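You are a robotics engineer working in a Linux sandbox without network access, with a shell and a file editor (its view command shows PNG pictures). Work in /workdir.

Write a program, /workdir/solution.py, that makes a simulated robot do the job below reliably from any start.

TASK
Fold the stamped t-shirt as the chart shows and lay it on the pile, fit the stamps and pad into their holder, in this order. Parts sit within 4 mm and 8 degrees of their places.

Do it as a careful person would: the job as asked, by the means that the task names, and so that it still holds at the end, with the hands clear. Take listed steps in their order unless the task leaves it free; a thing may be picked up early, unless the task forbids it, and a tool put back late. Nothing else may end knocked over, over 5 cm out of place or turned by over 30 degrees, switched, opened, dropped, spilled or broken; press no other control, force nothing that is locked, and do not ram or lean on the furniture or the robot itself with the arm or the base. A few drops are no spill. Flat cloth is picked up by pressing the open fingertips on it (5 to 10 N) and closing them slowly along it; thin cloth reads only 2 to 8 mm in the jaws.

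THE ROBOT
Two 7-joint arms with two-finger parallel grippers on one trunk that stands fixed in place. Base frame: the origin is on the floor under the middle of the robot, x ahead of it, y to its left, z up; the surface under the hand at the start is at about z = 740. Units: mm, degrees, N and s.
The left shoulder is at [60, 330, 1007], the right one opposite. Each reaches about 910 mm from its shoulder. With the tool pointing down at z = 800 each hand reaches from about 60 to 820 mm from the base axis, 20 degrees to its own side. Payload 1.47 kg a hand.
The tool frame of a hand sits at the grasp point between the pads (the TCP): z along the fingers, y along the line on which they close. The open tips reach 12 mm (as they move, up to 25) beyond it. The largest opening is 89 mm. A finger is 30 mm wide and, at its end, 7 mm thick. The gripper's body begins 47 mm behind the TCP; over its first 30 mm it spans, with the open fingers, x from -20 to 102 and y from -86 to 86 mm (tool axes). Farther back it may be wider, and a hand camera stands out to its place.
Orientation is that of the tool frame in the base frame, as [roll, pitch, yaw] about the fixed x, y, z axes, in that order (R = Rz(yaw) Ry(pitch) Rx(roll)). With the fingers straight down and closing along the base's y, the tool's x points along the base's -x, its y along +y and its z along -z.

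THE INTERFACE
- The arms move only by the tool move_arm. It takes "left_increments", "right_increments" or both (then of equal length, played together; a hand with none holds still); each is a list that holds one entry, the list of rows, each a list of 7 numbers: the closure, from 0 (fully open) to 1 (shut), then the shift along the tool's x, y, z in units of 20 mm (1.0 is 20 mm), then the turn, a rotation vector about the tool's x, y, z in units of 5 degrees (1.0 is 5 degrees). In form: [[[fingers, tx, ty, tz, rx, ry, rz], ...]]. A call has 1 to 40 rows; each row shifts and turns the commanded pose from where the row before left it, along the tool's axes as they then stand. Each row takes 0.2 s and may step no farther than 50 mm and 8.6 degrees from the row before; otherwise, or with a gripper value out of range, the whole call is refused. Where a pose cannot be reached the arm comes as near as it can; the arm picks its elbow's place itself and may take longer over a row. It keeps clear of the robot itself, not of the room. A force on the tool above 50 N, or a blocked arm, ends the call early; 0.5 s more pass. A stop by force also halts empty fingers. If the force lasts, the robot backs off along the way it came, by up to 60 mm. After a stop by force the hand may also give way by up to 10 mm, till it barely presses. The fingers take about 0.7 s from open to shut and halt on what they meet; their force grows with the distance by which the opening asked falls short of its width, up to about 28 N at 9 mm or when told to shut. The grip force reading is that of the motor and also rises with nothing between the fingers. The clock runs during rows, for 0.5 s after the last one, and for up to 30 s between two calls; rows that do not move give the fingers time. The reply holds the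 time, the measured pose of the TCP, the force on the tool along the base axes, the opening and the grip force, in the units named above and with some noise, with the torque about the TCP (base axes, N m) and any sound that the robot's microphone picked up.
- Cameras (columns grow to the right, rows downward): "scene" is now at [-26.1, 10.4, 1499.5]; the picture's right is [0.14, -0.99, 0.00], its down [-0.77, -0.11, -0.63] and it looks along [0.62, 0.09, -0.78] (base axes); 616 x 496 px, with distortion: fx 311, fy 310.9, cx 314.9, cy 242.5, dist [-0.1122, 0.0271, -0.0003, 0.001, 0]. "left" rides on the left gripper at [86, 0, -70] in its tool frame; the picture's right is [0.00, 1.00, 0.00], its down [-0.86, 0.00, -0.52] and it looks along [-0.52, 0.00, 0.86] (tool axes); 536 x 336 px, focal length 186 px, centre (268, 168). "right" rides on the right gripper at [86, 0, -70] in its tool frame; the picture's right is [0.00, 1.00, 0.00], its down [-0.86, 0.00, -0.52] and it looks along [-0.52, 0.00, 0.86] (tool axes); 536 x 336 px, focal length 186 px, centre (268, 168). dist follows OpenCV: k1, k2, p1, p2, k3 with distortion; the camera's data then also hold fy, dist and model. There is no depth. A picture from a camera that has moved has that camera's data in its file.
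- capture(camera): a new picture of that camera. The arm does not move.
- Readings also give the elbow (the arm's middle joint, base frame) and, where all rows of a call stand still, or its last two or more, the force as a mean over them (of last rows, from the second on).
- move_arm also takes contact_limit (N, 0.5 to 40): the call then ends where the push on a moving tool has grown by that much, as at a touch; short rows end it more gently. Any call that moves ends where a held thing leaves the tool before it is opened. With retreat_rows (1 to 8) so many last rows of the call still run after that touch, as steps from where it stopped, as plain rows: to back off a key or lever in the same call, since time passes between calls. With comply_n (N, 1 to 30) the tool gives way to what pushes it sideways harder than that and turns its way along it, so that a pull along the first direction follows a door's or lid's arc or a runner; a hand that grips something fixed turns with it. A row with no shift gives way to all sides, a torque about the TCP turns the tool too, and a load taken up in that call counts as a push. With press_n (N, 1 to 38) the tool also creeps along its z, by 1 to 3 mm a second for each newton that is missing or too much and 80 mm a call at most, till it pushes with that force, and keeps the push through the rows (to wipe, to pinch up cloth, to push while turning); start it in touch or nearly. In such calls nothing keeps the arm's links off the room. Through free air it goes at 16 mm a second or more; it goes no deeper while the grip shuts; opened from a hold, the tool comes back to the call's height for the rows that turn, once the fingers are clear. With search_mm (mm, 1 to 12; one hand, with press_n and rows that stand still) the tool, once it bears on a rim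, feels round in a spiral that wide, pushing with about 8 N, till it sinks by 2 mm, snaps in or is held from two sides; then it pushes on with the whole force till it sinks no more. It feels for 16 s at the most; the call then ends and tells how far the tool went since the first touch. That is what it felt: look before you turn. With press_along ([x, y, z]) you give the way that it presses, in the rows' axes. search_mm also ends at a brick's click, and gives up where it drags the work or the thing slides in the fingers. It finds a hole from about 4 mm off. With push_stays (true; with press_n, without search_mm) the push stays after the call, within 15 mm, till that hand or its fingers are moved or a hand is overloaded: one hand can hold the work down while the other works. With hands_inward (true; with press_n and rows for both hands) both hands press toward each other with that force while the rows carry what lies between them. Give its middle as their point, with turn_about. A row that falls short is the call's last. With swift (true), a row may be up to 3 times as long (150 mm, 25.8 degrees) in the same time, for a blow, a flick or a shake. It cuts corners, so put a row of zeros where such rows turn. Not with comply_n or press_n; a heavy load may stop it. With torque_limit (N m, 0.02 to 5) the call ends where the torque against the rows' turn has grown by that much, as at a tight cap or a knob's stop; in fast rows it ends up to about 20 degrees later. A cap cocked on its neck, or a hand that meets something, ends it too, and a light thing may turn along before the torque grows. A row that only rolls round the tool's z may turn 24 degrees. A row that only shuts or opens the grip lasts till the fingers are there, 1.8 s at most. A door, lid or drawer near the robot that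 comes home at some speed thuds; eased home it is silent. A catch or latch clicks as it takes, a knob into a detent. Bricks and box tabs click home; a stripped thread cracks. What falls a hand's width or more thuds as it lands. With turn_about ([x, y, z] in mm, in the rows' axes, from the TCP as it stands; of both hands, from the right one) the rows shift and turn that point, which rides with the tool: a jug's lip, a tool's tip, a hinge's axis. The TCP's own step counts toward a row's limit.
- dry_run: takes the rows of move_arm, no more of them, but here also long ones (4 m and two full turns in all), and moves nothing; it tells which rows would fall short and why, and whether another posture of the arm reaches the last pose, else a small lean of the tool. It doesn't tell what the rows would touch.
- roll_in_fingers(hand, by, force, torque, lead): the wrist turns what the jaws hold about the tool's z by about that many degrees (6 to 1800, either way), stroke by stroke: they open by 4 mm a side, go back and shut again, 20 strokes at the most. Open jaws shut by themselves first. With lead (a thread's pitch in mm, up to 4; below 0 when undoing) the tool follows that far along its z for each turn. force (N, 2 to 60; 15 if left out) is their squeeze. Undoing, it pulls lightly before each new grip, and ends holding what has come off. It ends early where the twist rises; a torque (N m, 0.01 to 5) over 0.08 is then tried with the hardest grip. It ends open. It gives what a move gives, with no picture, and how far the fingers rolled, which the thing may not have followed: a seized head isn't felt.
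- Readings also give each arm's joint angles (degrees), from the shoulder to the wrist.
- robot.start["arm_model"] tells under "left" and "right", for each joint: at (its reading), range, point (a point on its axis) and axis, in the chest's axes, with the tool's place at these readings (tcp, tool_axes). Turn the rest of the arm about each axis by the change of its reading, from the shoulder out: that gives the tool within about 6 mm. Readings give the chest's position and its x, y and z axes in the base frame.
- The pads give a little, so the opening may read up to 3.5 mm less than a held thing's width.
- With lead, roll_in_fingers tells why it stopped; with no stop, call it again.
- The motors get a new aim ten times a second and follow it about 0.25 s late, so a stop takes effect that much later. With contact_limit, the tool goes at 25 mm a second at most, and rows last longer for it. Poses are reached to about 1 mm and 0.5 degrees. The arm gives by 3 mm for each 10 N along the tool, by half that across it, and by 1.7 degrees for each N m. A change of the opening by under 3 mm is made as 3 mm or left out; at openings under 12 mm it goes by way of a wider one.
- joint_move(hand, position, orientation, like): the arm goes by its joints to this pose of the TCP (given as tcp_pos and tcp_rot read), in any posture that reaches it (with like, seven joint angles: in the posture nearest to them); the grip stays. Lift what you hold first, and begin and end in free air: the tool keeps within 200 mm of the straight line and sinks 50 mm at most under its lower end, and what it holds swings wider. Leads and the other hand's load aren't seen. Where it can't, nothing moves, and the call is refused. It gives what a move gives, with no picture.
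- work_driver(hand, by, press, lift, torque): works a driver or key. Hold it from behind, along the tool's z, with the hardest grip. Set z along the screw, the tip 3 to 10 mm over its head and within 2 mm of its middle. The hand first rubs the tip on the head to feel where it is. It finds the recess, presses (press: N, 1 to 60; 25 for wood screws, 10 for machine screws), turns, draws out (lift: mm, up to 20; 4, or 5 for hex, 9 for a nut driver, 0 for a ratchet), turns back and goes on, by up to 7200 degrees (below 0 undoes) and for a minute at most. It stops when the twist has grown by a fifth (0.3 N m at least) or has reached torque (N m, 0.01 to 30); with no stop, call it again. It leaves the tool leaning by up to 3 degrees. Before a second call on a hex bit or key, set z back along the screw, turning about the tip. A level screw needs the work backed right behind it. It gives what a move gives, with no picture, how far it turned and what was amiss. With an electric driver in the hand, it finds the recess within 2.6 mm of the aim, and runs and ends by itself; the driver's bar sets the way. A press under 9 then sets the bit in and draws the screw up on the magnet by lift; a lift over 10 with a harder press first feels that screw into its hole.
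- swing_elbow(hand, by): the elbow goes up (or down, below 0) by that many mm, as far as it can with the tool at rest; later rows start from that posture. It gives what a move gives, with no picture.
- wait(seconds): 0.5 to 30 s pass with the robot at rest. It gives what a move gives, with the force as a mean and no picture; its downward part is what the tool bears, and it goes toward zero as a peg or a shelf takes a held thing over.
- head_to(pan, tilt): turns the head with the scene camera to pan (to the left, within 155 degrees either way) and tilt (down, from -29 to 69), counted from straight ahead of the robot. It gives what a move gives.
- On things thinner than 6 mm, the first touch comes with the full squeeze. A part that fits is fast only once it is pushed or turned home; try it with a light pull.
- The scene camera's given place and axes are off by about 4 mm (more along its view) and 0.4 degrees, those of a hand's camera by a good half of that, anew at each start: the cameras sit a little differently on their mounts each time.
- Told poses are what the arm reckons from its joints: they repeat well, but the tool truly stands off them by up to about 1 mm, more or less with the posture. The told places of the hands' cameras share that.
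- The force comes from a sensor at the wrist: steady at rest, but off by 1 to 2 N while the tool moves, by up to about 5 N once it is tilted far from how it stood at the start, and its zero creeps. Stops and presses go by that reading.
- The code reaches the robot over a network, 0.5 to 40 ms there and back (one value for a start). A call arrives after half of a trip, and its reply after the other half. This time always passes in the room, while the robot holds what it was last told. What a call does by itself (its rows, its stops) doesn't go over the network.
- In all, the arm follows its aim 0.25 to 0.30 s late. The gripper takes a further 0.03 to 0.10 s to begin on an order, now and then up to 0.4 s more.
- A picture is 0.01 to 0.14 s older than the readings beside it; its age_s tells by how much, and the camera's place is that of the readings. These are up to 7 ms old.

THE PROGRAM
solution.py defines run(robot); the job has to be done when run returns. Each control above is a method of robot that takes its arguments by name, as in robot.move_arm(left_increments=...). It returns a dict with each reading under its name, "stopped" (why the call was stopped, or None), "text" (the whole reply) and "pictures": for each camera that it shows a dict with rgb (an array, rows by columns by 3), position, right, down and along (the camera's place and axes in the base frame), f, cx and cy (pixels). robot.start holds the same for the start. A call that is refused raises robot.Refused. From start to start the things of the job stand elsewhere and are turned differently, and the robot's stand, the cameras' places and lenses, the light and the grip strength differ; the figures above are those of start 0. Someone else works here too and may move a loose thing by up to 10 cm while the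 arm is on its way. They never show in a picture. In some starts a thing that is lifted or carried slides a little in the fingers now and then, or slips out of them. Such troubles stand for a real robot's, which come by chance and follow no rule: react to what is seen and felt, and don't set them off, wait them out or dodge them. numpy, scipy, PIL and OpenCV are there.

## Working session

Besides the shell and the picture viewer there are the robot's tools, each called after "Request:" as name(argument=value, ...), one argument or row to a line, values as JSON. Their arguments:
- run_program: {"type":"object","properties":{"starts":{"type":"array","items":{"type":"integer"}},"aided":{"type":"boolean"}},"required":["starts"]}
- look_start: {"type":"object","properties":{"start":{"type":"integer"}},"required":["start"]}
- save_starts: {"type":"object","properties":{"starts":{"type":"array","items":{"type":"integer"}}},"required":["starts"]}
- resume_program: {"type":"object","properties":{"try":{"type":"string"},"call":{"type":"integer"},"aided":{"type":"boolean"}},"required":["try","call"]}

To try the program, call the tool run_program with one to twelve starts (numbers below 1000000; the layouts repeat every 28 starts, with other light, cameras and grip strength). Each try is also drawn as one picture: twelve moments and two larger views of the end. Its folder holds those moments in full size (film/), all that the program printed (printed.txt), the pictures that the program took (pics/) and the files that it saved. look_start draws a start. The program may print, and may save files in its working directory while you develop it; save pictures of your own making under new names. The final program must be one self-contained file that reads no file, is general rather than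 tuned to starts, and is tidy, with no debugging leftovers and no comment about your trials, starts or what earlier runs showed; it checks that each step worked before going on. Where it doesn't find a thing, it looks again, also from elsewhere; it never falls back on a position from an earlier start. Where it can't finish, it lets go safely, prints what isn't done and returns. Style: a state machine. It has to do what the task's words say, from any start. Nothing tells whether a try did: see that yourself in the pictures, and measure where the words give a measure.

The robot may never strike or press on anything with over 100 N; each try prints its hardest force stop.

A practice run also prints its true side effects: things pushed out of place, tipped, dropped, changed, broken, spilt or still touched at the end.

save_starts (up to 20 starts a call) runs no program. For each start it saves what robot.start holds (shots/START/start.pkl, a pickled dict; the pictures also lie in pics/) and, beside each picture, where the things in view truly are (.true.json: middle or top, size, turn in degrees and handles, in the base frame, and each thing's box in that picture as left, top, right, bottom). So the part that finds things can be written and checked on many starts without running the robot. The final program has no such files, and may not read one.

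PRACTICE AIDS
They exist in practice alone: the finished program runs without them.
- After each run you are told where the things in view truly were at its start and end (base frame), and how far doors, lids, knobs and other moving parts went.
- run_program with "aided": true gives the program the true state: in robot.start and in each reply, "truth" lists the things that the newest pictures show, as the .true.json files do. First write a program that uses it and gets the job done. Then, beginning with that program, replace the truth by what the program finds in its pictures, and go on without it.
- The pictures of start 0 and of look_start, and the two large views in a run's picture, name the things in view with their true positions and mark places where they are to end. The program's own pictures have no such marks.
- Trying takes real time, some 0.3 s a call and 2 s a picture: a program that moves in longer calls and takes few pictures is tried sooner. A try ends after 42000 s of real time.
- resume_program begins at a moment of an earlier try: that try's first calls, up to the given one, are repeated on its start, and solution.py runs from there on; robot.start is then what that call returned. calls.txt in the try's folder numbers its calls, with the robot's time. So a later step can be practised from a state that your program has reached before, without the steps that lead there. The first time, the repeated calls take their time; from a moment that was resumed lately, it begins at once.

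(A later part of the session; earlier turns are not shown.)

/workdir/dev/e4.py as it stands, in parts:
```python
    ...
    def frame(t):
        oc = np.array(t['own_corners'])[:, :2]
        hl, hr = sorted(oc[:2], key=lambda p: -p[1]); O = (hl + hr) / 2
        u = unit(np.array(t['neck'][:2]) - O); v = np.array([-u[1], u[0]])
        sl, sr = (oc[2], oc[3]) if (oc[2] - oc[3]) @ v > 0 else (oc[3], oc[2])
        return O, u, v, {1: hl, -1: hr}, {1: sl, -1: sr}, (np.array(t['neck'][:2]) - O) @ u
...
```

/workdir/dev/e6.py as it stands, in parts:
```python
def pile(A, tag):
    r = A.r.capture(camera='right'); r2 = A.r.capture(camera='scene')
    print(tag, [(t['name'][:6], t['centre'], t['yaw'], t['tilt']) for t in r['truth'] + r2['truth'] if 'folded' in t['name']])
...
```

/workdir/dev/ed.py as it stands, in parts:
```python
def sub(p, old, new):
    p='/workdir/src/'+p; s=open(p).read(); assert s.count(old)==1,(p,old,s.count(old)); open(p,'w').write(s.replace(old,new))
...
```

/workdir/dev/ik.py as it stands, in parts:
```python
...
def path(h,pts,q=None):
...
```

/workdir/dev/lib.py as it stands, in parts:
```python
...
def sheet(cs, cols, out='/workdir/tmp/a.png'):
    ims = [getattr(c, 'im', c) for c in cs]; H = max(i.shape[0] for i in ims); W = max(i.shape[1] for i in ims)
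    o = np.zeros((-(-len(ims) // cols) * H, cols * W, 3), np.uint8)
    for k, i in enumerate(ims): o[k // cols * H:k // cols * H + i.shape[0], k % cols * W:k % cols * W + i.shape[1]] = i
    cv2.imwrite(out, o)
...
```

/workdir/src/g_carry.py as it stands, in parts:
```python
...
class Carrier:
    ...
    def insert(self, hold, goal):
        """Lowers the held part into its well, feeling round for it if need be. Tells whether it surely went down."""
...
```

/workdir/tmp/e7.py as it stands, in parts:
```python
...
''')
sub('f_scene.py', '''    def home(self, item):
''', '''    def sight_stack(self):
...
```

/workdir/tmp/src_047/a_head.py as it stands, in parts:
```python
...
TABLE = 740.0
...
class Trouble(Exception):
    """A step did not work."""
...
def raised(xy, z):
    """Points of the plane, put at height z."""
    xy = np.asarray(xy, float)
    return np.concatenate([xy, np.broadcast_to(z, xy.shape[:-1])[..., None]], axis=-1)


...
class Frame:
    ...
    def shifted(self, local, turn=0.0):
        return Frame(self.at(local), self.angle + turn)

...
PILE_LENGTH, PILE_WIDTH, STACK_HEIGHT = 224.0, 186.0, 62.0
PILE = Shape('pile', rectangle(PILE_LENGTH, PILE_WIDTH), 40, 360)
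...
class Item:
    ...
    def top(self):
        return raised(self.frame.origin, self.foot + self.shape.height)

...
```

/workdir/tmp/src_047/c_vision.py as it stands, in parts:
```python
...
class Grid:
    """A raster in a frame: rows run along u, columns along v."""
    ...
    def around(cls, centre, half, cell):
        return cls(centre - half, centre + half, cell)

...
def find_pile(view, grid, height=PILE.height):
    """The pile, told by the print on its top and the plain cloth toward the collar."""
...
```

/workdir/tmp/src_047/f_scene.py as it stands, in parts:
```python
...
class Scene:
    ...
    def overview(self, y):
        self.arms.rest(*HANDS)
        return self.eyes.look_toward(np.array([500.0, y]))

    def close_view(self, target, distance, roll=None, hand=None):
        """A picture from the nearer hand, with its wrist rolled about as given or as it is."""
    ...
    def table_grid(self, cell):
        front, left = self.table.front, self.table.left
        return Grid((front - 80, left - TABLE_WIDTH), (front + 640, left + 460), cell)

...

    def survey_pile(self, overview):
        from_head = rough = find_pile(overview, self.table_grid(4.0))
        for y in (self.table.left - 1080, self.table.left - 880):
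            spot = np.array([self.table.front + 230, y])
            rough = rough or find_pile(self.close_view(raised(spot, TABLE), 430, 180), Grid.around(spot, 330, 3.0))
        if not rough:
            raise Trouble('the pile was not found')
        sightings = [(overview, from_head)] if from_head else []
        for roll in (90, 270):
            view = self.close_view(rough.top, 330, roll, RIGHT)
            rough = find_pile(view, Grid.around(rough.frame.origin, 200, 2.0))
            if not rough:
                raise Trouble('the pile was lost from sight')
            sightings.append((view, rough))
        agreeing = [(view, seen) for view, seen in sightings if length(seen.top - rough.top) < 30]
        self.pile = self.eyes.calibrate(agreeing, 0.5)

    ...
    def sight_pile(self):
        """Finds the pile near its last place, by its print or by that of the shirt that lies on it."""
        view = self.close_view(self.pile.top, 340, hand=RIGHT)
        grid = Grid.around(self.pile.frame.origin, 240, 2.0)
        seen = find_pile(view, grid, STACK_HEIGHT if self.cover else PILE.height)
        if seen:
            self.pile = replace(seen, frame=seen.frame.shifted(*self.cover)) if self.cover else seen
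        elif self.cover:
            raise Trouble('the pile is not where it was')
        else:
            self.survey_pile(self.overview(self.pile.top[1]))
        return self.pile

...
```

```bash
cd /workdir; cat src/i_job.py; cat tmp/t50.py; cat dev/log.py; cat build.sh
```

```text
# ---------------------------------------------------------------- the job

class State(Enum):
    SURVEY = 'find the things of the job'
    CLEAR = 'clear the work zone'
    OPEN_OUT = 'open the shirt out'
    FLATTEN = 'spread the shirt face down'
    FOLD_SIDES = 'fold the sides and sleeves in'
    FOLD_HEM = 'fold the hem up to the collar'
    FETCH_PILE = 'draw the pile up'
    STACK = 'lay the shirt on the pile'
    INSPECT = 'check the shirt on the pile'
    RETURN_PILE = 'put the pile back'
    RETURN_HOLDER = 'put the holder back'
    FIT = 'fit the stamps and the pad'
    FEEL = 'check that stamps and pad sit in their wells'
    DONE = 'nothing'


# How often a state may be entered, and where to go on from it after that.
LIMITS = {
    State.SURVEY: (3, State.DONE),
    State.CLEAR: (18, State.RETURN_HOLDER),
    State.OPEN_OUT: (4, State.RETURN_HOLDER),
    State.FLATTEN: (8, State.RETURN_HOLDER),
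    State.FOLD_SIDES: (10, State.RETURN_HOLDER),
    State.FOLD_HEM: (4, State.RETURN_HOLDER),
    State.FETCH_PILE: (6, State.RETURN_PILE),
    State.STACK: (3, State.RETURN_PILE),
    State.INSPECT: (4, State.RETURN_PILE),
    State.RETURN_PILE: (14, State.RETURN_HOLDER),
    State.RETURN_HOLDER: (8, State.FIT),
    State.FIT: (32, State.DONE),
    State.FEEL: (4, State.DONE),
}


class Job:
    """The state machine. Each state looks first, does one step if one is needed and names the next state."""

    def __init__(self, robot):
        self.arms = Arms(robot)
        self.eyes = Eyes(self.arms)
        self.scene = Scene(self.arms, self.eyes)
        self.carrier = Carrier(self.arms, self.eyes, self.scene)
        self.slider = Slider(self.arms, self.scene)
        self.folder = Folder(self.arms, self.eyes, self.scene)
        self.visits, self.knocks = Counter(), Counter()
        self.undone = []
        self.tries = Counter()

    def run(self, state=State.SURVEY):
        while state is not State.DONE:
            self.visits[state] += 1
            limit, following = LIMITS[state]
            if self.visits[state] > limit or self.knocks[state] > 2:
                self.undone.append(state.value)
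                state = following
                continue
            try:
                self.arms.rest(*(hand for hand in HANDS if self.arms.askew(hand) > 80))
                state = getattr(self, state.name.lower())()
            except Trouble as trouble:
                print(f'Trying to {state.value}: {trouble}')
                self.knocks[state] += isinstance(trouble, Knock)
                with contextlib.suppress(Trouble):
                    self.arms.let_go()
        with contextlib.suppress(Trouble):
            self.arms.rest(*HANDS)
        self.undone += [f'fit the {shape.name}' for shape in PARTS if shape not in self.scene.fitted]
        print('Not done: ' + ', '.join(self.undone) if self.undone else 'Done.')

    def survey(self):
        self.scene.survey()
        return State.CLEAR

    def next_of(self, things):
        """The thing that was tried least often, so that one that fails does not hold up the others."""
        item = min(things, key=lambda item: self.tries[item.shape])
        self.tries[item.shape] += 1
        return item

    def clear(self):
        scene = self.scene
        scene.find_lost()
        things = [item for item in (scene.holder, *scene.parts.values()) if scene.in_zone(item.outline).any()]
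        if not things:
            return State.OPEN_OUT
        self.carrier.set_aside(self.next_of(things), ROOM.grown(scene.in_zone(ROOM.xy), 8))
        return State.CLEAR

    def open_out(self):
        self.folder.hem = None
        self.folder.open_out()
        return State.FLATTEN

    def flatten(self):
        folder = self.folder
        cloth = folder.look()
        laid = folder.find_hem(cloth)
        if not folder.hem:
            return State.OPEN_OUT
        if laid and folder.lies_flat(cloth, slack=10 + 9 * self.visits[State.FLATTEN]):
            folder.hem = cloth.centred(folder.hem, np.linspace(folder.hidden + 40, 220, 8))
            return State.FOLD_SIDES
        folder.flatten(cloth)
        return State.FLATTEN

    def fold_sides(self):
        folder = self.folder
        cloth = folder.look()
        if folder.uncovered(cloth, 120) > 2500:
            return State.FLATTEN
        if any(step(cloth, hand) for step in (folder.fold_side, folder.tuck_in) for hand in HANDS):
            return State.FOLD_SIDES
        return State.FOLD_HEM

    def fold_hem(self):
        return State.FETCH_PILE if self.folder.fold_hem(self.folder.look()) else State.FOLD_HEM

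    def fetch_pile(self):
        scene = self.scene
        station = Frame(np.array([max(scene.table.front + 115, 440), self.folder.packet.origin[1] - 215]), 180)
        if scene.sight_pile().frame.near(station, 35, 12):
            return State.STACK
        self.slider.draw(station)
        return State.FETCH_PILE

    def stack(self):
        folder = self.folder
        folder.packet, size = folder.look_closely(folder.packet.origin, 20, 175).packet(folder.packet)
        if np.abs(size - [PILE_LENGTH, PILE_WIDTH]).max() > 55:
            raise Trouble('the folded shirt is not of the size of the pile')
        folder.stack(size[0])
        return State.INSPECT

    def inspect(self):
        if not self.scene.sight_stack():
            self.undone.append('lay the shirt square on the pile')
        return State.RETURN_PILE

    def return_pile(self):
        scene = self.scene
        if PILE not in scene.homes:
            return State.RETURN_HOLDER
        pile, home = scene.sight_pile().frame, scene.homes[PILE].frame
        if scene.cover and (stroke := self.slider.next_stroke(home)):
            self.slider.shove(*stroke)
        elif not scene.cover and not pile.near(home, 22, 14):
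            self.slider.draw(home)
        else:
            return State.RETURN_HOLDER
        return State.RETURN_PILE

    def return_holder(self):
        self.scene.find_lost()
        holder = self.scene.holder
        if holder.frame.near(self.scene.home(holder).frame, 15, 8):
            return State.FIT
        self.carrier.bring(holder, self.scene.home(holder))
        return State.RETURN_HOLDER

    def fit(self):
        scene = self.scene
        scene.find_lost()
        scene.check_wells()
        loose = [item for shape, item in scene.parts.items() if shape not in scene.fitted]
        if not loose:
            return State.FEEL
        item = self.next_of(loose)
        if item.shape in FALLEN:
            self.carrier.tip_up(item)
        elif item.foot == TABLE:
            self.carrier.bring(item, scene.well(item.shape))
        elif self.carrier.feel_seat(item):
            scene.fitted.add(item.shape)
        elif item.shape in scene.parts:
            self.carrier.take_off(scene.parts[item.shape])
        return State.FIT

    def feel(self):
        scene = self.scene
        scene.fitted = {shape for shape in PARTS if self.carrier.feel_seat(scene.well(shape))}
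        return State.DONE if len(scene.fitted) == len(PARTS) else State.FIT


def run(robot):
    Job(robot).run()
# t50.py run start cols scale names... : raw pictures by file number
import sys,glob; sys.path.insert(0,'/workdir/dev')
from lib import *
r,s,cols,k=sys.argv[1],sys.argv[2],int(sys.argv[3]),float(sys.argv[4]); ims=[]
for n in sys.argv[5:]:
    f=glob.glob(f'/workdir/runs/{r}_start{s}/pics/{int(n):03d}_*.png')[0]
    im=cv2.resize(cv2.imread(f),None,fx=k,fy=k,interpolation=cv2.INTER_CUBIC); cv2.putText(im,f.split('/')[-1],(3,14),0,0.5,(0,0,255),1); ims.append(im)
sheet(ims,cols)


import sys, time, json, pickle, traceback, copy, base64, zlib
T0 = time.time()
def LOG(*a):
    with open('log.txt', 'a') as f: print(*a, file=f)
def r0(x): return np.round(np.asarray(x, float)).astype(int).tolist()
class Spy:
    def __init__(s, robot): s.r = robot; s.start = robot.start; s.Refused = robot.Refused; s.n = 0; s.t = robot.start['t']; s.keep(robot.start)
    def keep(s, r):
        if r.get('truth'):
            with open('truth.jsonl', 'a') as f: f.write(json.dumps({'n': s.n, 'things': r['truth']}) + '\n')
    def __getattr__(s, k):
        def call(**kw):
            s.n += 1; f = sys._getframe(1); who = []
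            while f and len(who) < 4:
                if f.f_code.co_name not in ('call', 'follow', 'move', 'run', '<module>', 'look', 'wrapped') and f.f_globals is globals(): who.append(f.f_code.co_name)
                f = f.f_back
            who = '<'.join(who)
            try: r = getattr(s.r, k)(**kw)
            except s.Refused as e:
                LOG(s.n, who, k, 'REFUSED', e); raise
            if k == 'dry_run':
                LOG(s.n, who, 'DRY', r['text'][:300].replace('\n', ' ')); return r
            s.keep(r)
            if k == 'capture':
                t = [x for x in r.get('truth') or [] if 'own_corners' in x]
                LOG(s.n, who, 'PIC', kw['camera'], *([r0(t[0]['own_corners']), 'neck', r0(t[0]['neck']), 'top', t[0]['top_z']] if t and 'neck' in t[0] else []))
            else:
                s.t = r['t']; hands = [h for h in HANDS if h + '_increments' in kw or kw.get('hand') == h]
                LOG(s.n, who, k if k != 'move_arm' else len(kw[hands[0] + '_increments'][0]), f"t{r['t']:.0f} R{time.time() - T0:.0f}",
                    *[f"{h[0]}{r0(r[h + '_tcp_pos'])} j{r0(r[h + '_joint angles'])[2::2]} o{r[h + '_opening']} F{r0(r[h + '_contact_force'])}" for h in hands], 'STOP ' + str(r['stopped'])[:90] if r['stopped'] else '')
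                if 'short' in r['text'] or 'reach' in r['text'] or 'near as' in r['text']: LOG('  ..', [l[:300] for l in r['text'].split('\n') if 'short' in l or 'reach' in l or 'near as' in l])
            return r
        return call
def snapshot(job):
    sights = [(z, w, [((v.camera, {k: x for k, x in v.picture.items() if k != 'rgb'}), p) for v, p in vs]) for z, w, vs in job.eyes.sightings]
    item = lambda i: i and (i.shape.name, i.frame.origin, i.frame.angle, i.foot)
    fr = lambda f: f and (f.origin, f.angle)
    sc = job.scene; t = sc.table
    return dict(mounts=job.eyes.mounts, colours=job.eyes.colours, sights=sights, heights=[((v.camera, {k: x for k, x in v.picture.items() if k != 'rgb'}), z) for v, z in job.eyes.heights],
                table=t and (t.front, t.left, t.right, fr(t.chart), t.chart_width, np.packbits(t.spare)), lane=sc.lane, heap=sc.heap,
                holder=item(sc.holder), pile=item(sc.pile), parts=[item(i) for i in sc.parts.values()], fitted=[s.name for s in sc.fitted],
                homes=[item(i) for i in sc.homes.values()], hem=fr(job.folder.hem), packet=fr(job.folder.packet), cover=sc.cover,
                asked=job.arms.asked, resting=job.arms.resting, job={k: v for k, v in vars(job).items() if isinstance(v, (bool, int, float, list))})
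def restore(job, d):
    shapes = {s.name: s for s in (*PARTS, *FALLEN, HOLDER, PILE)}
    item = lambda i: i and Item(shapes[i[0]], Frame(i[1], i[2]), i[3])
    fr = lambda f: f and Frame(*f)
    e, sc = job.eyes, job.scene; e.mounts, e.colours = d['mounts'], d['colours']; e.heights = [(View(c, p, e.mounts[c]), z) for (c, p), z in d.get('heights', [])]
    e.sightings = [(z, w, [(View(c, p, e.mounts[c]), px) for (c, p), px in vs]) for z, w, vs in d['sights']]
    t = d['table']; sc.table = Table(t[0], t[1], t[2], fr(t[3]), t[4], np.unpackbits(t[5])[:ROOM.shape[0] * ROOM.shape[1]].reshape(ROOM.shape) > 0)
    sc.lane, sc.heap, sc.holder, sc.pile = d['lane'], d['heap'], item(d['holder']), item(d['pile'])
    sc.parts = {i.shape: i for i in map(item, d['parts'])}; sc.fitted = {shapes[n] for n in d['fitted']}; sc.homes = {i.shape: i for i in map(item, d['homes'])}
    job.folder.hem, job.folder.packet, sc.cover = fr(d['hem']), fr(d['packet']), d.get('cover')
    vars(job).update(d['job']); job.arms.asked = d['asked']; job.arms.resting = d['resting']; job.arms.clearance = sc.table.clearance
def watched(job, spy):
    def wrapper(state, step):
        def wrapped():
            LOG('==', state.name, 'call', spy.n, 't', round(spy.t)); pickle.dump((state.name, snapshot(job)), open(f'state_{spy.n}.pkl', 'wb'))
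            if state.name in STOP or time.time() - T0 > CAP or job.visits[state] > MOST.get(state.name, 99): finish(job); raise Enough
            try: return step()
            except Trouble as e:
                LOG('!! TROUBLE', e); raise
        return wrapped
    for state in LIMITS: setattr(job, state.name.lower(), wrapper(state, getattr(job, state.name.lower())))
def traced(cls, name, show):
    f = getattr(cls, name)
    def wrapped(*a, **k):
        r = f(*a, **k)
        try: LOG('  ..', name, show(r, *a))
        except Exception as e: LOG('  ..', name, 'log error', e)
        return r
    setattr(cls, name, wrapped)
FR = lambda f: f and f'({f.origin[0]:.1f},{f.origin[1]:.1f},{f.angle:.1f})'
IT = lambda i: i and i.shape.name.split()[0] + FR(i.frame)
traced(Carrier, 'sight', lambda r, *a: IT(r))
traced(Carrier, 'plan', lambda r, s, i, g, *p: r and (IT(i), IT(r[1]), r[0].hand, r[0].closing, r[0].lean))
traced(Scene, 'name_part', lambda r, *a: IT(r))
traced(Carrier, 'lower', lambda r, *a: round(r, 1))
traced(Scene, 'sight_pile', lambda r, *a: IT(r))
traced(Scene, 'survey', lambda r, s: (r0([s.table.front, s.table.left, s.table.room_for_shirt(s.lane) - s.table.front, s.lane]), IT(s.holder), IT(s.pile), [IT(i) for i in s.parts.values()]))
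traced(Cloth, 'hem', lambda r, *a: FR(r))
traced(Cloth, 'packet', lambda r, *a: (FR(r[0]), r0(r[1])))
traced(Cloth, 'tips', lambda r, *a: [(r0(t.point), round(bearing(t.way)), round(float(t.bulk), 2)) for t in r])
traced(Cloth, 'centred', lambda r, *a: FR(r))
traced(Slider, 'shove', lambda r, s, p, f: ([(x.hand, x.side, x.flip, x.lean) for x in p.values()], FR(f[0]), FR(f[-1])))
traced(Carrier, 'feel_seat', lambda r, s, i: (i.shape.name, bool(r), round(s.scene.parts[i.shape].foot, 1)))
RESUME = None; STOP = (); CAP = 7000; MOST = {}
class Enough(Exception): pass
def finish(job): pass
def prepare(job): pass
def run(robot):
    spy = Spy(robot)
    if RESUME:
        name, d = pickle.loads(zlib.decompress(base64.b64decode(RESUME[min(RESUME, key=lambda t: abs(t - robot.start['t']))])))
        spy.start = dict(robot.start); spy.start.update(robot.wait(seconds=0.5)); spy.start['pictures'] = {}; spy.n = 1
    job = Job(spy); prepare(job); watched(job, spy)
    try:
        if RESUME: restore(job, d); job.run(State[name])
        else: job.run()
    except Enough: pass
    except Exception:
        LOG(traceback.format_exc()); print(traceback.format_exc()[-500:])
    LOG('== END t', spy.t, 'real', round(time.time() - T0))
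_find_print = find_print
def find_print(view, guess):
    r = _find_print(view, guess)
    LOG('  .. find_print', r and (guess.local(r.origin).round(1), round(wrap(r.angle - guess.angle), 1))); return r
#!/bin/sh
# build.sh [dbg file]: joins src/ into solution.py (a dbg file is appended for practice runs)
cd /workdir; cat src/[a-z]_*.py $1 > solution.py; python3 -m py_compile solution.py && wc -l solution.py
```

```bash
cd /workdir; for s in 612 613 614 615 616 617 618 619 620 621 622 623; do echo $s $(ls runs/047_start$s | tr '\n' ' ') $(ls runs/047_start$s/pics/*.png | wc -l); done | cut -c1-200; ls runs/047_start615/film; python - <<'E'
from PIL import Image
im=Image.open('/workdir/runs/047_start615/film.png'); print(im.size)
E
ls runs/047_start615/pics/*.png | xargs -n1 basename | tr '\n' ' '
```

```text
612 calls.txt film film.png pics printed.txt solution.py 72
613 calls.txt film film.png pics printed.txt solution.py 72
614 calls.txt film film.png pics printed.txt solution.py 75
615 calls.txt film film.png pics printed.txt solution.py 73
616 calls.txt film film.png pics printed.txt solution.py 64
617 calls.txt film film.png pics printed.txt solution.py 66
618 calls.txt film film.png pics printed.txt solution.py 67
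619 calls.txt film film.png pics printed.txt solution.py 74
620 calls.txt film film.png pics printed.txt solution.py 83
621 calls.txt film film.png pics printed.txt solution.py 62
622 calls.txt film film.png pics printed.txt solution.py 77
623 calls.txt film film.png pics printed.txt solution.py 15
00_0s.png
01_33s.png
02_70s.png
03_121s.png
04_188s.png
05_300s.png
06_353s.png
07_425s.png
08_531s.png
09_694s.png
10_771s.png
11_901s.png
(1280, 1000)
000_left.png 000_right.png 000_scene.png 005_scene.png 007_scene.png 009_right.png 012_right.png 014_right.png 017_right.png 019_right.png 023_left.png 027_right.png 030_right.png 034_left.png 037_left.png 039_left.png 042_left.png 056_left.png 058_left.png 073_left.png 076_left.png 085_left.png 088_left.png 090_left.png 105_left.png 108_left.png 121_left.png 124_left.png 136_left.png 138_left.png 151_left.png 153_scene.png 155_right.png 163_scene.png 173_scene.png 184_scene.png 185_scene.png 193_scene.png 201_scene.png 202_scene.png 214_right.png 224_right.png 226_right.png 234_scene.png 236_scene.png 241_right.png 243_right.png 253_right.png 263_right.png 270_right.png 277_right.png 282_right.png 285_left.png 297_left.png 300_right.png 303_left.png 310_left.png 318_right.png 321_left.png 328_left.png 337_right.png 340_left.png 351_left.png 354_right.png 357_left.png 364_left.png 372_right.png 375_left.png 383_left.png 392_right.png 394_right.png 401_right.png 408_right.png 
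```

```bash
cd /workdir; grep -n "def find_pile" -A48 src/*.py | cut -d- -f3- | cut -c1-140; grep -n "def look_toward" -A16 src/*.py | cut -c1-160; grep -n "def find_print" -A30 src/*.py | cut -c1-160
```

```text
src/c_vision.py:299:def find_pile(view, grid, height=PILE.height):
    """The pile, told by the print on its top and the plain cloth toward the collar."""
    top = TopView(view, grid, TABLE + height)
    printed = top.print_map()
    _, frame = best_rectangle(grid, top.cloth + 4 * printed, (PILE_LENGTH, PILE_WIDTH))
    marks, plain = grid.blur(printed, 7), grid.blur(top.cloth * (1 - printed), 7)

    def scores(frame, shifts):
        return (grid.read(marks, frame.at(PRINT_MARKS) + shifts[:, None]).mean(axis=1)
                * grid.read(plain, frame.at(PLAIN_MARKS) + shifts[:, None]).mean(axis=1))

    frame, score = search(scores, frame, 48, 180, 12, 90)
    return Item(PILE, frame) if score > 0.25 else None


def find_print(view, guess):
    """The frame of the print of a shirt that is being laid on the pile, by the two rows of it nearest to the collar."""
    grid, rows = Grid.around(guess.origin, 150, 2.0), PRINT_MARKS[PRINT_MARKS[:, 0] > -60]
    marks = grid.blur(TopView(view, grid, TABLE + STACK_HEIGHT + 6).print_map(), 7)
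    frame, score = search(lambda frame, shifts: grid.read(marks, frame.at(rows) + shifts[:, None]).mean(axis=1),
                          guess, 21, 14, 7, 70)
    return frame if score > 0.3 else None


def spots_of(grid, mask, radius):
    """The middles of the blobs in a mask that are at least this thick."""
    depth, spots = grid.blur(grid.depth(mask), 4), []
    while depth.max() > radius and len(spots) < 12:
        spots.append(grid.xy[np.unravel_index(depth.argmax(), depth.shape)])
        depth[np.linalg.norm(grid.xy - spots[-1], axis=-1) < 36] = 0
    return spots


def labels_near(view, xy, foot, radius):
    """The middles of the blue labels that stamps and pad bear, the nearest first."""
    grid = Grid.around(xy, radius + 30, 1.0)
    top = TopView(view, grid, foot + 26)
    inky = top.blue - 0.45 * np.abs(top.red - 0.4)
    strong = (top.light > 0.25) & (inky > 0.07)
    faint = (top.light > 0.8) & (inky > -0.05) & (inky - ndimage.grey_opening(inky, 13) > 0.15)
    shirt = top.cloth & grid.grown(grid.depth(top.cloth) > 30, 45)
    labels = ndimage.binary_fill_holes(grid.grown((strong | faint) & top.seen & ~shirt, 6))
    return sorted((spot for spot in spots_of(grid, labels, 6) if length(spot - xy) < radius),
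                  key=lambda spot: length(spot - xy))


def is_part(item, score):
    """Whether a fit is good enough; the pad's dark edges show less clearly than those of the stamps."""
    return score > (0.34 if item.shape is PAD else 0.39)
src/c_vision.py:170:    def look_toward(self, xy):
src/c_vision.py-171-        """A picture from the head, turned to a place on the table."""
src/c_vision.py-172-        pan, tilt = bearing(xy + [120, 0]), 56.0
src/c_vision.py-173-        if length(np.subtract(self.arms.readings['head pan, tilt'], [pan, tilt])) > 4:
src/c_vision.py-174-            self.arms.call('head_to', pan=pan, tilt=tilt)
src/c_vision.py-175-        return self.look('scene')
src/c_vision.py-176-
src/c_vision.py-177-    def trued(self, camera):
src/c_vision.py-178-        return any(view.camera == camera for view, _ in self.heights)
src/c_vision.py-179-
src/c_vision.py-180-    def gauge(self, view, item):
src/c_vision.py-181-        """Notes how high a camera truly stood, by the size that a thing has in its picture."""
src/c_vision.py-182-        self.heights.append((view, view.position[2] - seeming_lift(view, item)[0]))
src/c_vision.py-183-
src/c_vision.py-184-    def calibrate(self, sightings, trust):
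src/c_vision.py-185-        """Takes up sightings (view, item) of one thing at rest, and gives that thing where it best fits them."""
src/c_vision.py-186-        item = sightings[-1][1]
src/c_vision.py:314:def find_print(view, guess):
src/c_vision.py-315-    """The frame of the print of a shirt that is being laid on the pile, by the two rows of it nearest to the collar."""
src/c_vision.py-316-    grid, rows = Grid.around(guess.origin, 150, 2.0), PRINT_MARKS[PRINT_MARKS[:, 0] > -60]
src/c_vision.py-317-    marks = grid.blur(TopView(view, grid, TABLE + STACK_HEIGHT + 6).print_map(), 7)
src/c_vision.py-318-    frame, score = search(lambda frame, shifts: grid.read(marks, frame.at(rows) + shifts[:, None]).mean(axis=1),
src/c_vision.py-319-                          guess, 21, 14, 7, 70)
src/c_vision.py-320-    return frame if score > 0.3 else None
src/c_vision.py-321-
src/c_vision.py-322-
src/c_vision.py-323-def spots_of(grid, mask, radius):
src/c_vision.py-324-    """The middles of the blobs in a mask that are at least this thick."""
src/c_vision.py-325-    depth, spots = grid.blur(grid.depth(mask), 4), []
src/c_vision.py-326-    while depth.max() > radius and len(spots) < 12:
src/c_vision.py-327-        spots.append(grid.xy[np.unravel_index(depth.argmax(), depth.shape)])
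src/c_vision.py-328-        depth[np.linalg.norm(grid.xy - spots[-1], axis=-1) < 36] = 0
src/c_vision.py-329-    return spots
src/c_vision.py-330-
src/c_vision.py-331-
src/c_vision.py-332-def labels_near(view, xy, foot, radius):
src/c_vision.py-333-    """The middles of the blue labels that stamps and pad bear, the nearest first."""
src/c_vision.py-334-    grid = Grid.around(xy, radius + 30, 1.0)
src/c_vision.py-335-    top = TopView(view, grid, foot + 26)
src/c_vision.py-336-    inky = top.blue - 0.45 * np.abs(top.red - 0.4)
src/c_vision.py-337-    strong = (top.light > 0.25) & (inky > 0.07)
src/c_vision.py-338-    faint = (top.light > 0.8) & (inky > -0.05) & (inky - ndimage.grey_opening(inky, 13) > 0.15)
src/c_vision.py-339-    shirt = top.cloth & grid.grown(grid.depth(top.cloth) > 30, 45)
src/c_vision.py-340-    labels = ndimage.binary_fill_holes(grid.grown((strong | faint) & top.seen & ~shirt, 6))
src/c_vision.py-341-    return sorted((spot for spot in spots_of(grid, labels, 6) if length(spot - xy) < radius),
src/c_vision.py-342-                  key=lambda spot: length(spot - xy))
src/c_vision.py-343-
src/c_vision.py-344-
```

```bash
cd /workdir; cat > tmp/t60.py <<'E'
# t60.py run starts... : the two large end views of film.png
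import sys,glob; sys.path.insert(0,'/workdir/dev')
from lib import *
r=sys.argv[1]; ims=[]
for s in sys.argv[2:]:
    im=cv2.imread(f'/workdir/runs/{r}_start{s}/film.png')
    im=im[-460:]; cv2.putText(im,s,(3,44),0,0.9,(0,0,255),2); ims.append(im)
sheet(ims,1)
E
python tmp/t60.py 047 615 619; cp tmp/a.png tmp/b.png; python tmp/t50.py 047 615 3 1.2 243 253 263 270 277 282
```

```text
(no output)
```

View /workdir/tmp/b.png

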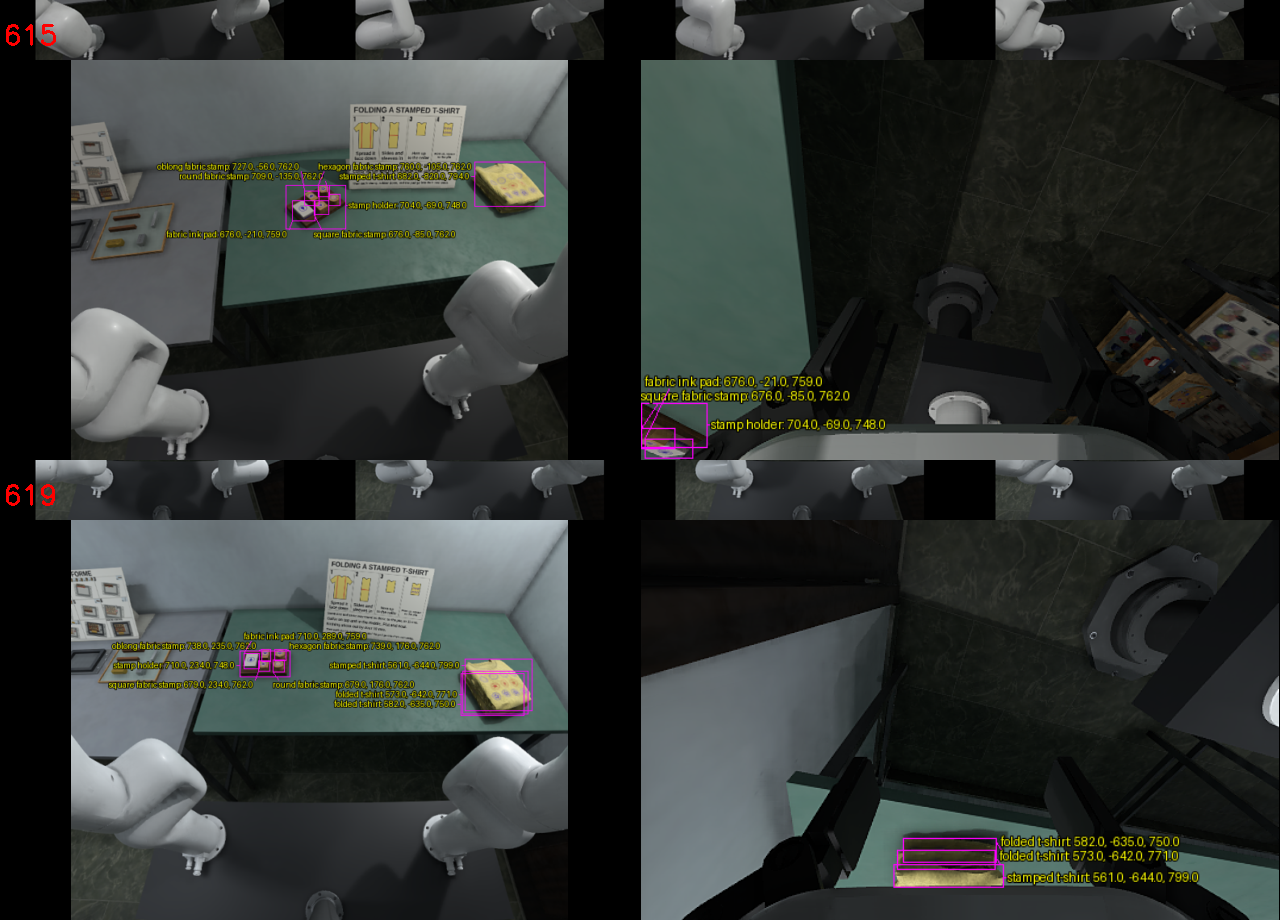

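View /workdir/tmp/a.png

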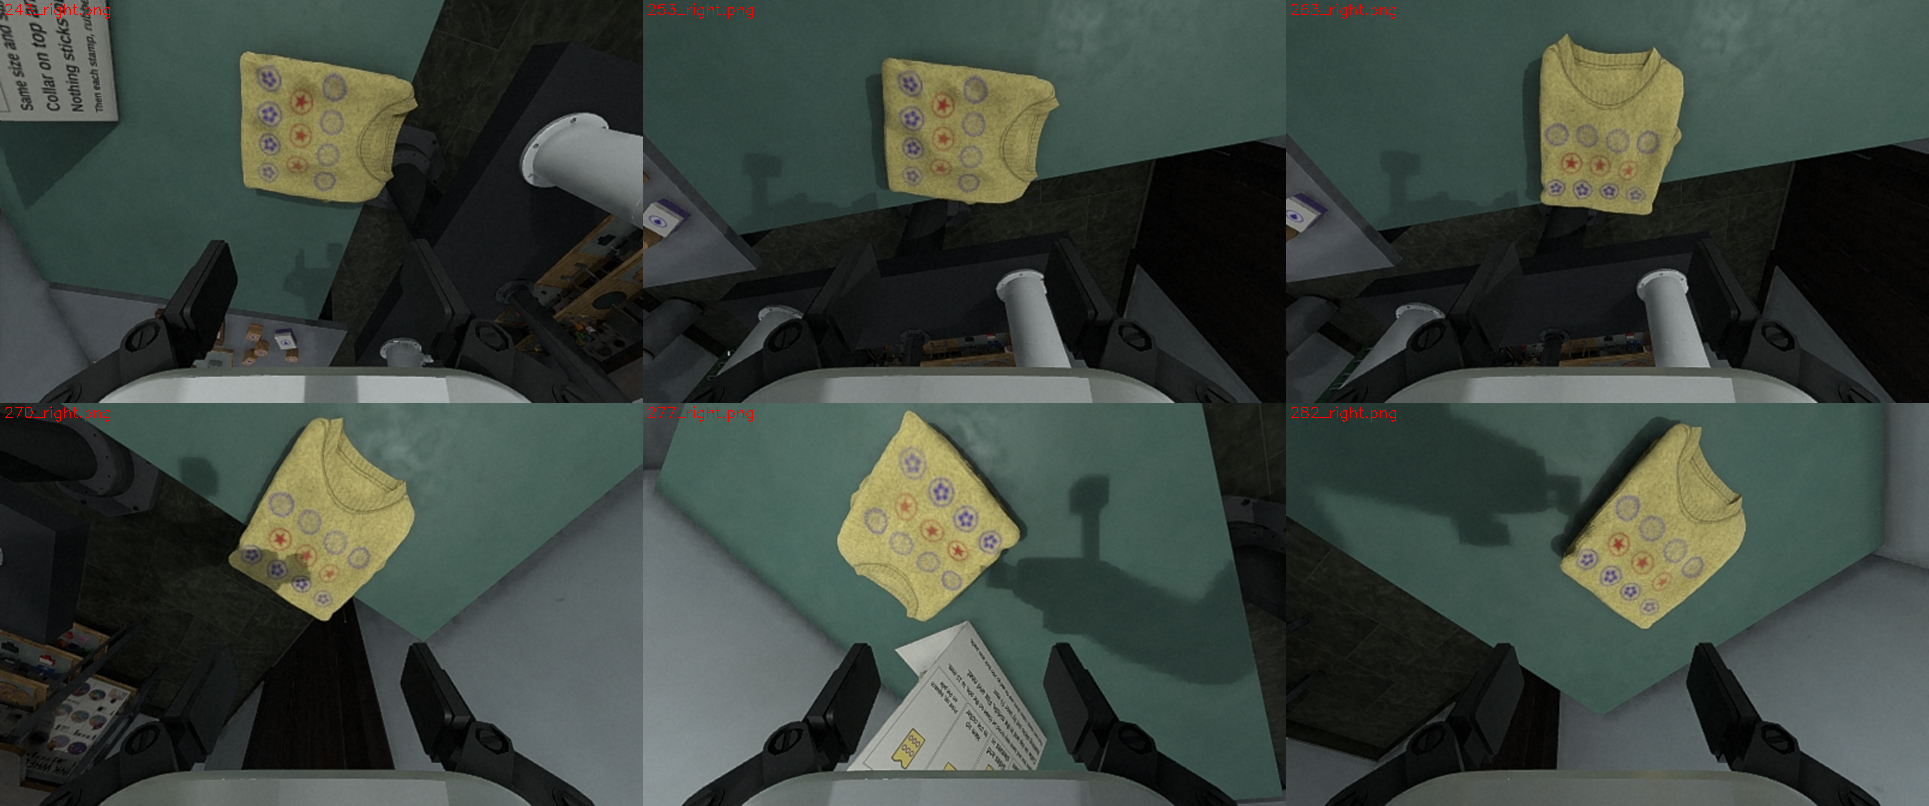

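```bash
cd /workdir; cat > tmp/t61.py <<'E'
# t61.py run starts... : last close picture of the stack
import sys,glob; sys.path.insert(0,'/workdir/dev')
from lib import *
r=sys.argv[1]; ims=[]
for s in sys.argv[2:]:
    last=None
    for f in sorted(glob.glob(f'/workdir/runs/{r}_start{s}/pics/*_right.png')):
        im=cv2.imread(f); h=cv2.cvtColor(im,cv2.COLOR_BGR2HSV)
        m=((h[...,0]>18)&(h[...,0]<38)&(h[...,1]>70)&(h[...,2]>70))
        if m[70:200,200:340].mean()>0.45: last=(f,im,m)
    if not last: continue
    f,im,m=last
    ys,xs=np.nonzero(m[:260,130:410]); cx,cy=int(xs.mean())+130,int(ys.mean())
    im=cv2.copyMakeBorder(im,120,120,120,120,0)[cy:cy+240,cx:cx+240]
    im=cv2.resize(im,None,fx=1.9,fy=1.9,interpolation=cv2.INTER_CUBIC); cv2.putText(im,s+' '+f.split('/')[-1],(3,16),0,0.6,(0,0,255),2); ims.append(im)
sheet(ims,4)
E
python tmp/t61.py 047 612 613 614 615 616 617 618 619 620 621 622
```

```text
(no output)
```

View /workdir/tmp/a.png

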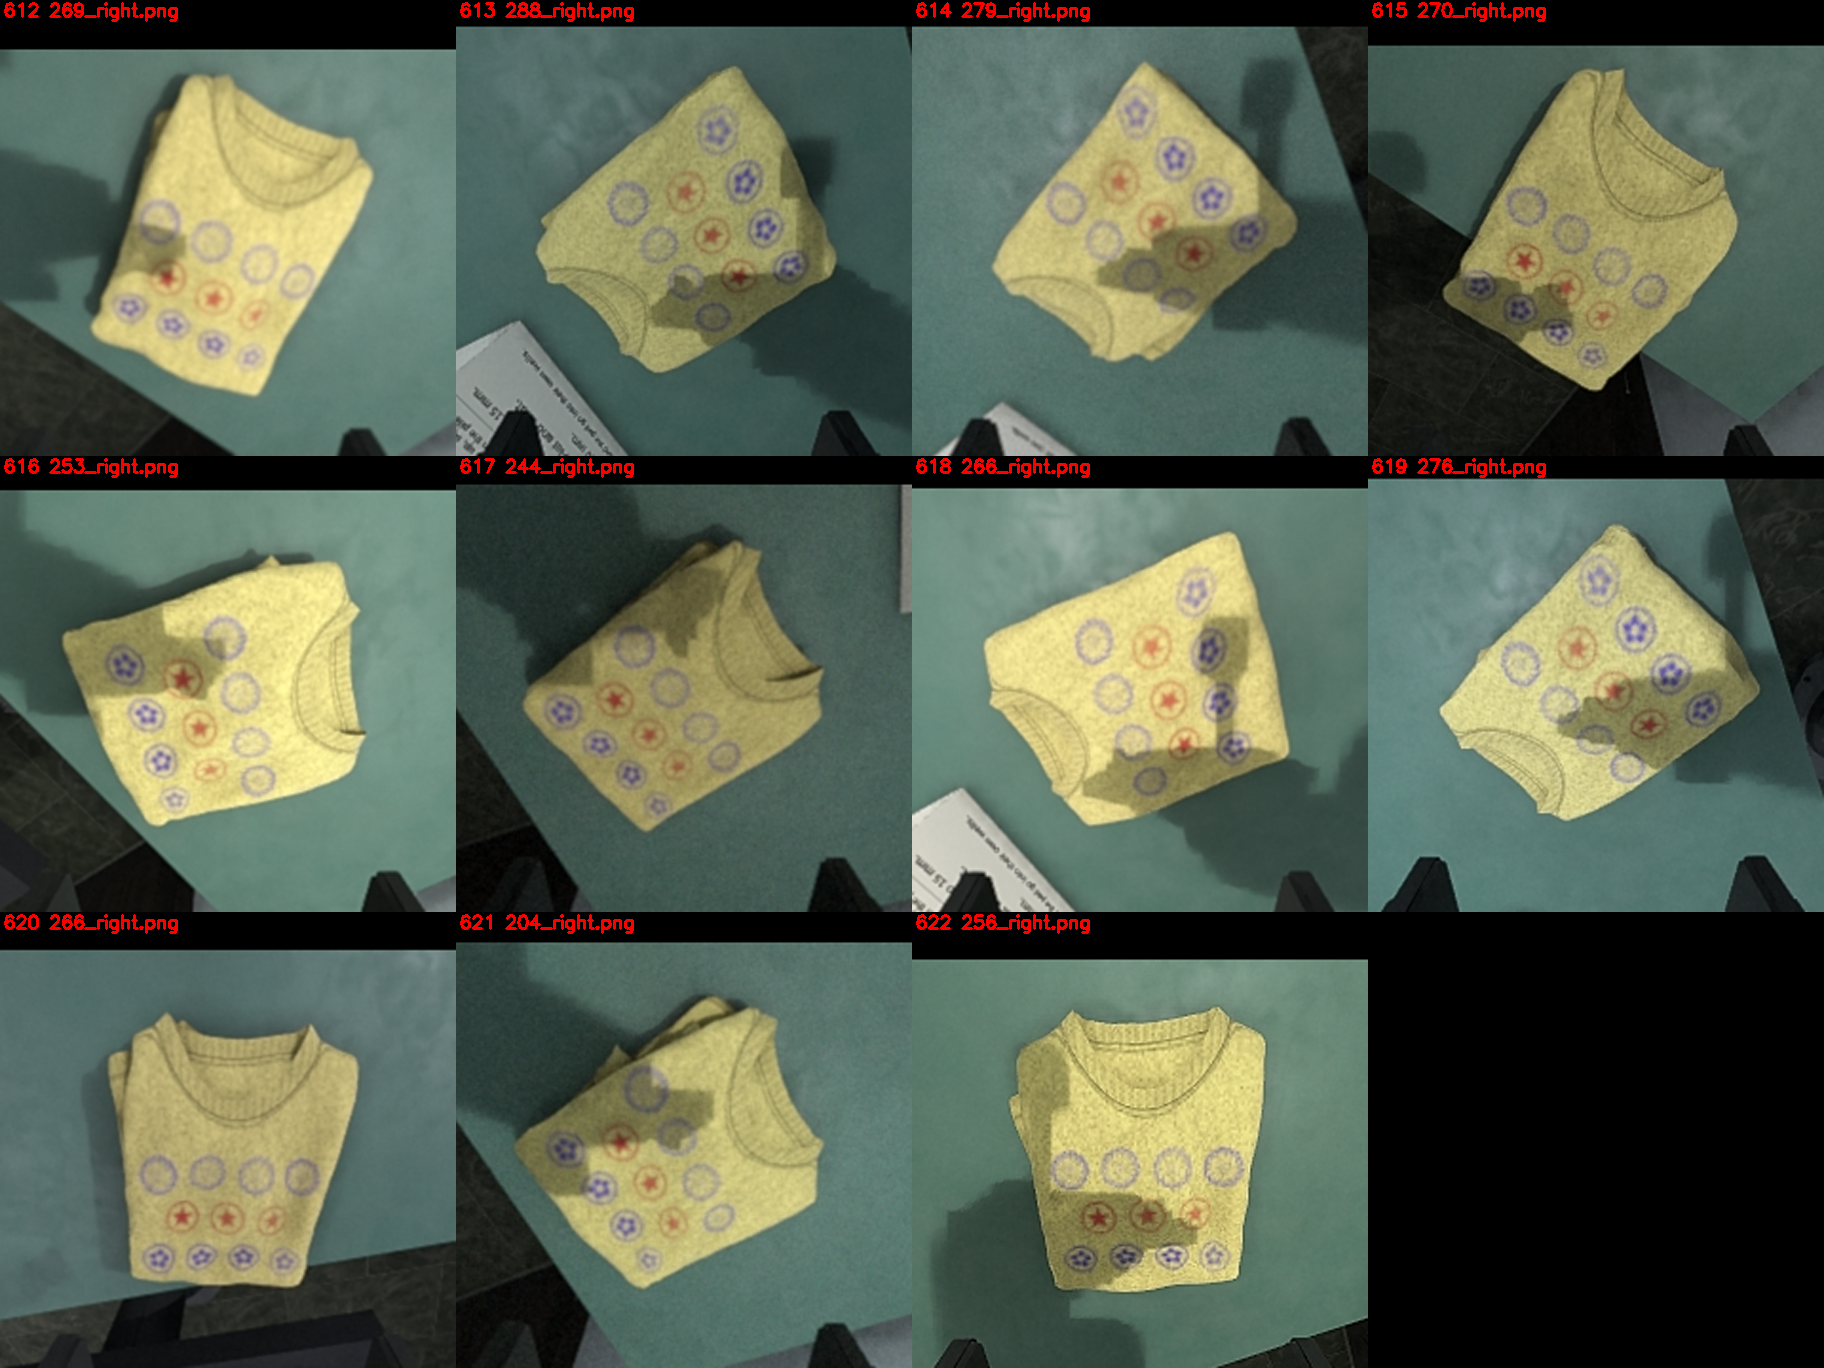

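```bash
cd /workdir; cat dev/ed.py; cat > tmp/e27.py <<'E'
import sys; sys.path.insert(0,'/workdir/dev')
from ed import *
sub('f_scene.py','''    def survey_pile(self, overview):
        from_head = rough = find_pile(overview, self.table_grid(4.0))
        for y in (self.table.left - 1080, self.table.left - 880):
            spot = np.array([self.table.front + 230, y])
            rough = rough or find_pile(self.close_view(raised(spot, TABLE), 430, 180), Grid.around(spot, 330, 3.0))
        if not rough:
            raise Trouble('the pile was not found')
        sightings = [(overview, from_head)] if from_head else []
''','''    def pile_views(self, overview):
        """Pictures and grids to look for the pile in: from the head, then from a hand over the table's right part."""
        front, left = self.table.front, self.table.left
        yield overview, self.table_grid(4.0)
        yield self.overview(left - 1100), self.table_grid(4.0)
        for roll, y in itertools.product((90, 180, 270), (1080, 880, 1230)):
            spot = np.array([front + 230, left - y])
            with contextlib.suppress(Trouble):
                yield self.close_view(raised(spot, TABLE), 430, roll), Grid.around(spot, 330, 3.0)

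    def seek_pile(self, overview, height=PILE.height):
        """The first picture that shows the pile, and the pile as it is seen there."""
        for view, grid in self.pile_views(overview):
            if seen := find_pile(view, grid, height):
                return view, seen
        raise Trouble('the pile was not found')

    def survey_pile(self, overview):
        view, rough = self.seek_pile(overview)
        sightings = [(view, rough)] if view is overview else []
''')
sub('f_scene.py','''        if seen:
            self.pile = replace(seen, frame=seen.frame.shifted(*self.cover)) if self.cover else seen
        elif self.cover:
            raise Trouble('the pile is not where it was')
        else:
''','''        if seen:
            self.pile = replace(seen, frame=seen.frame.shifted(*self.cover)) if self.cover else seen
        elif self.cover:
            _, self.pile = self.seek_pile(self.overview(self.pile.top[1]), STACK_HEIGHT)
            raise Trouble('the pile is not where it was')
        else:
''')
E
python tmp/e27.py; cat dev/x2.py; cat dev/x6.py | head -30; grep -n "def look\b" -A14 src/c_vision.py; grep -n "def looking" -A22 src/b_arms.py src/c_vision.py | cut -c1-170
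```

```text
def sub(p, old, new):
    p='/workdir/src/'+p; s=open(p).read(); assert s.count(old)==1,(p,old,s.count(old)); open(p,'w').write(s.replace(old,new))
def cut(p, a, b):
    s=open('/workdir/src/'+p).read(); i=s.index(a); return s[i:s.index(b,i+1)] if b else s[i:]
def swap(p, a, b, new): sub(p, cut(p,a,b), new)

CAP = 11500; MOST = {'FLATTEN': 6, 'OPEN_OUT': 4, 'FOLD_SIDES': 7, 'FOLD_HEM': 3, 'STACK': 3, 'RETURN_PILE': 10, 'FIT': 18, 'CLEAR': 13}
def finish(job):
    job.scene.overview(job.scene.lane - 100)

MOST = {'FIT': 10}; STOP = ('FEEL',)
_clear = Job.clear
def clear(self):
    s = _clear(self)
    return State.RETURN_HOLDER if s is State.OPEN_OUT else s
Job.clear = clear
163:    def look(self, camera):
164-        picture = self.arms.robot.capture(camera=camera)['pictures'][camera]
165-        return View(camera, picture, self.mounts[camera], self.colours[camera])
166-
167-    def renewed(self, view):
168-        return View(view.camera, view.picture, self.mounts[view.camera], view.table_colour)
169-
170-    def look_toward(self, xy):
171-        """A picture from the head, turned to a place on the table."""
172-        pan, tilt = bearing(xy + [120, 0]), 56.0
173-        if length(np.subtract(self.arms.readings['head pan, tilt'], [pan, tilt])) > 4:
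174-            self.arms.call('head_to', pan=pan, tilt=tilt)
175-        return self.look('scene')
176-
177-    def trued(self, camera):
src/b_arms.py:105:def looking(hand, target, distance, yaw):
src/b_arms.py-106-    """The pose in which the hand's camera has a target in the part of its picture that the fingers leave free."""
src/b_arms.py-107-    pose = Pose(target, yaw, opening=FULL_OPENING)
src/b_arms.py-108-    for _ in range(4):
src/b_arms.py-109-        point = target - pose.axes @ (CAMERA + distance * unit([-0.27, 0, 1]))
src/b_arms.py-110-        pose = stretched(hand, Pose(point, yaw, opening=FULL_OPENING))
src/b_arms.py-111-    return pose
src/b_arms.py-112-
src/b_arms.py-113-
src/b_arms.py-114-class Arms:
src/b_arms.py-115-    """Moves the hands through poses and keeps the newest readings."""
src/b_arms.py-116-
src/b_arms.py-117-    def __init__(self, robot):
src/b_arms.py-118-        self.robot = robot
src/b_arms.py-119-        self.readings = robot.start
src/b_arms.py-120-        self.asked = {hand: self.opening(hand) for hand in HANDS}
src/b_arms.py-121-        self.resting = {LEFT: np.array([170.0, 730.0, 880.0]), RIGHT: np.array([170.0, -630.0, 880.0])}
src/b_arms.py-122-        self.clearance = lambda points: math.inf
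src/b_arms.py-123-
src/b_arms.py-124-    def call(self, control, **arguments):
src/b_arms.py-125-        try:
src/b_arms.py-126-            self.readings = getattr(self.robot, control)(**arguments)
src/b_arms.py-127-        except self.robot.Refused as refusal:
```

```bash
cd /workdir; python - <<'E'
import sys; sys.path.insert(0,'/workdir/dev')
from ed import *
sub('f_scene.py',"if view is overview else []","if view.camera == 'scene' else []")
E
for d in runs/047_start* runs/042_start*; do echo ${d#runs/} $(grep -n "capture" $d/calls.txt | head -8 | sed -E 's/.*(scene|right|left).*/\1/' | cut -c1 | tr -d '\n'); done | tr '\n' ';'; echo; head -12 runs/047_start623/calls.txt | cut -c1-140; echo "STOP = ('CLEAR',)" > dev/x10.py; ./build.sh "dev/log.py dev/x10.py"
```

```text
047_start612 46811111;047_start613 57911111;047_start614 57911112;047_start615 46811111;047_start616 56811111;047_start617 57911112;047_start618 57911112;047_start619 57911112;047_start620 46811111;047_start621 57911112;047_start622 68111112;047_start623 46811111;042_start600 57911112;042_start601 57911112;042_start602 57911112;042_start603 57911112;042_start604 57911112;042_start605 57911112;042_start606 57911112;042_start607 57911112;042_start608 57911112;042_start609 57911112;042_start610 57911112;042_start611 57911112;
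1 4.2 s move_arm
2 6.7 s joint_move
3 8.0 s head_to
4 8.1 s capture
5 9.7 s move_arm
6 9.7 s capture
7 13.8 s move_arm
8 13.8 s capture
9 15.7 s move_arm
10 15.8 s capture
11 16.8 s move_arm
12 18.5 s move_arm
2361 solution.py
```

```bash
cd /workdir; for d in runs/047_start* runs/042_start*; do echo ${d#runs/} $(ls $d/pics/*.png 2>/dev/null | xargs -r -n1 basename | sed -n '4,13p' | cut -c5 | tr -d '\n'); done | tr '\n' ';'
```

```text
047_start612 ssrrrrrrrr;047_start613 ssrrrrrrrl;047_start614 ssrrllllll;047_start615 ssrrrrrlrr;047_start616 ssrrllllll;047_start617 ssrrllrlll;047_start618 ssrrllllll;047_start619 ssrrllllll;047_start620 ssrrrrrrrr;047_start621 ssrrllllll;047_start622 ssrrllllll;047_start623 ssrrssrrss;042_start600;042_start601;042_start602;042_start603;042_start604;042_start605;042_start606;042_start607;042_start608;042_start609;042_start610;042_start611;
```

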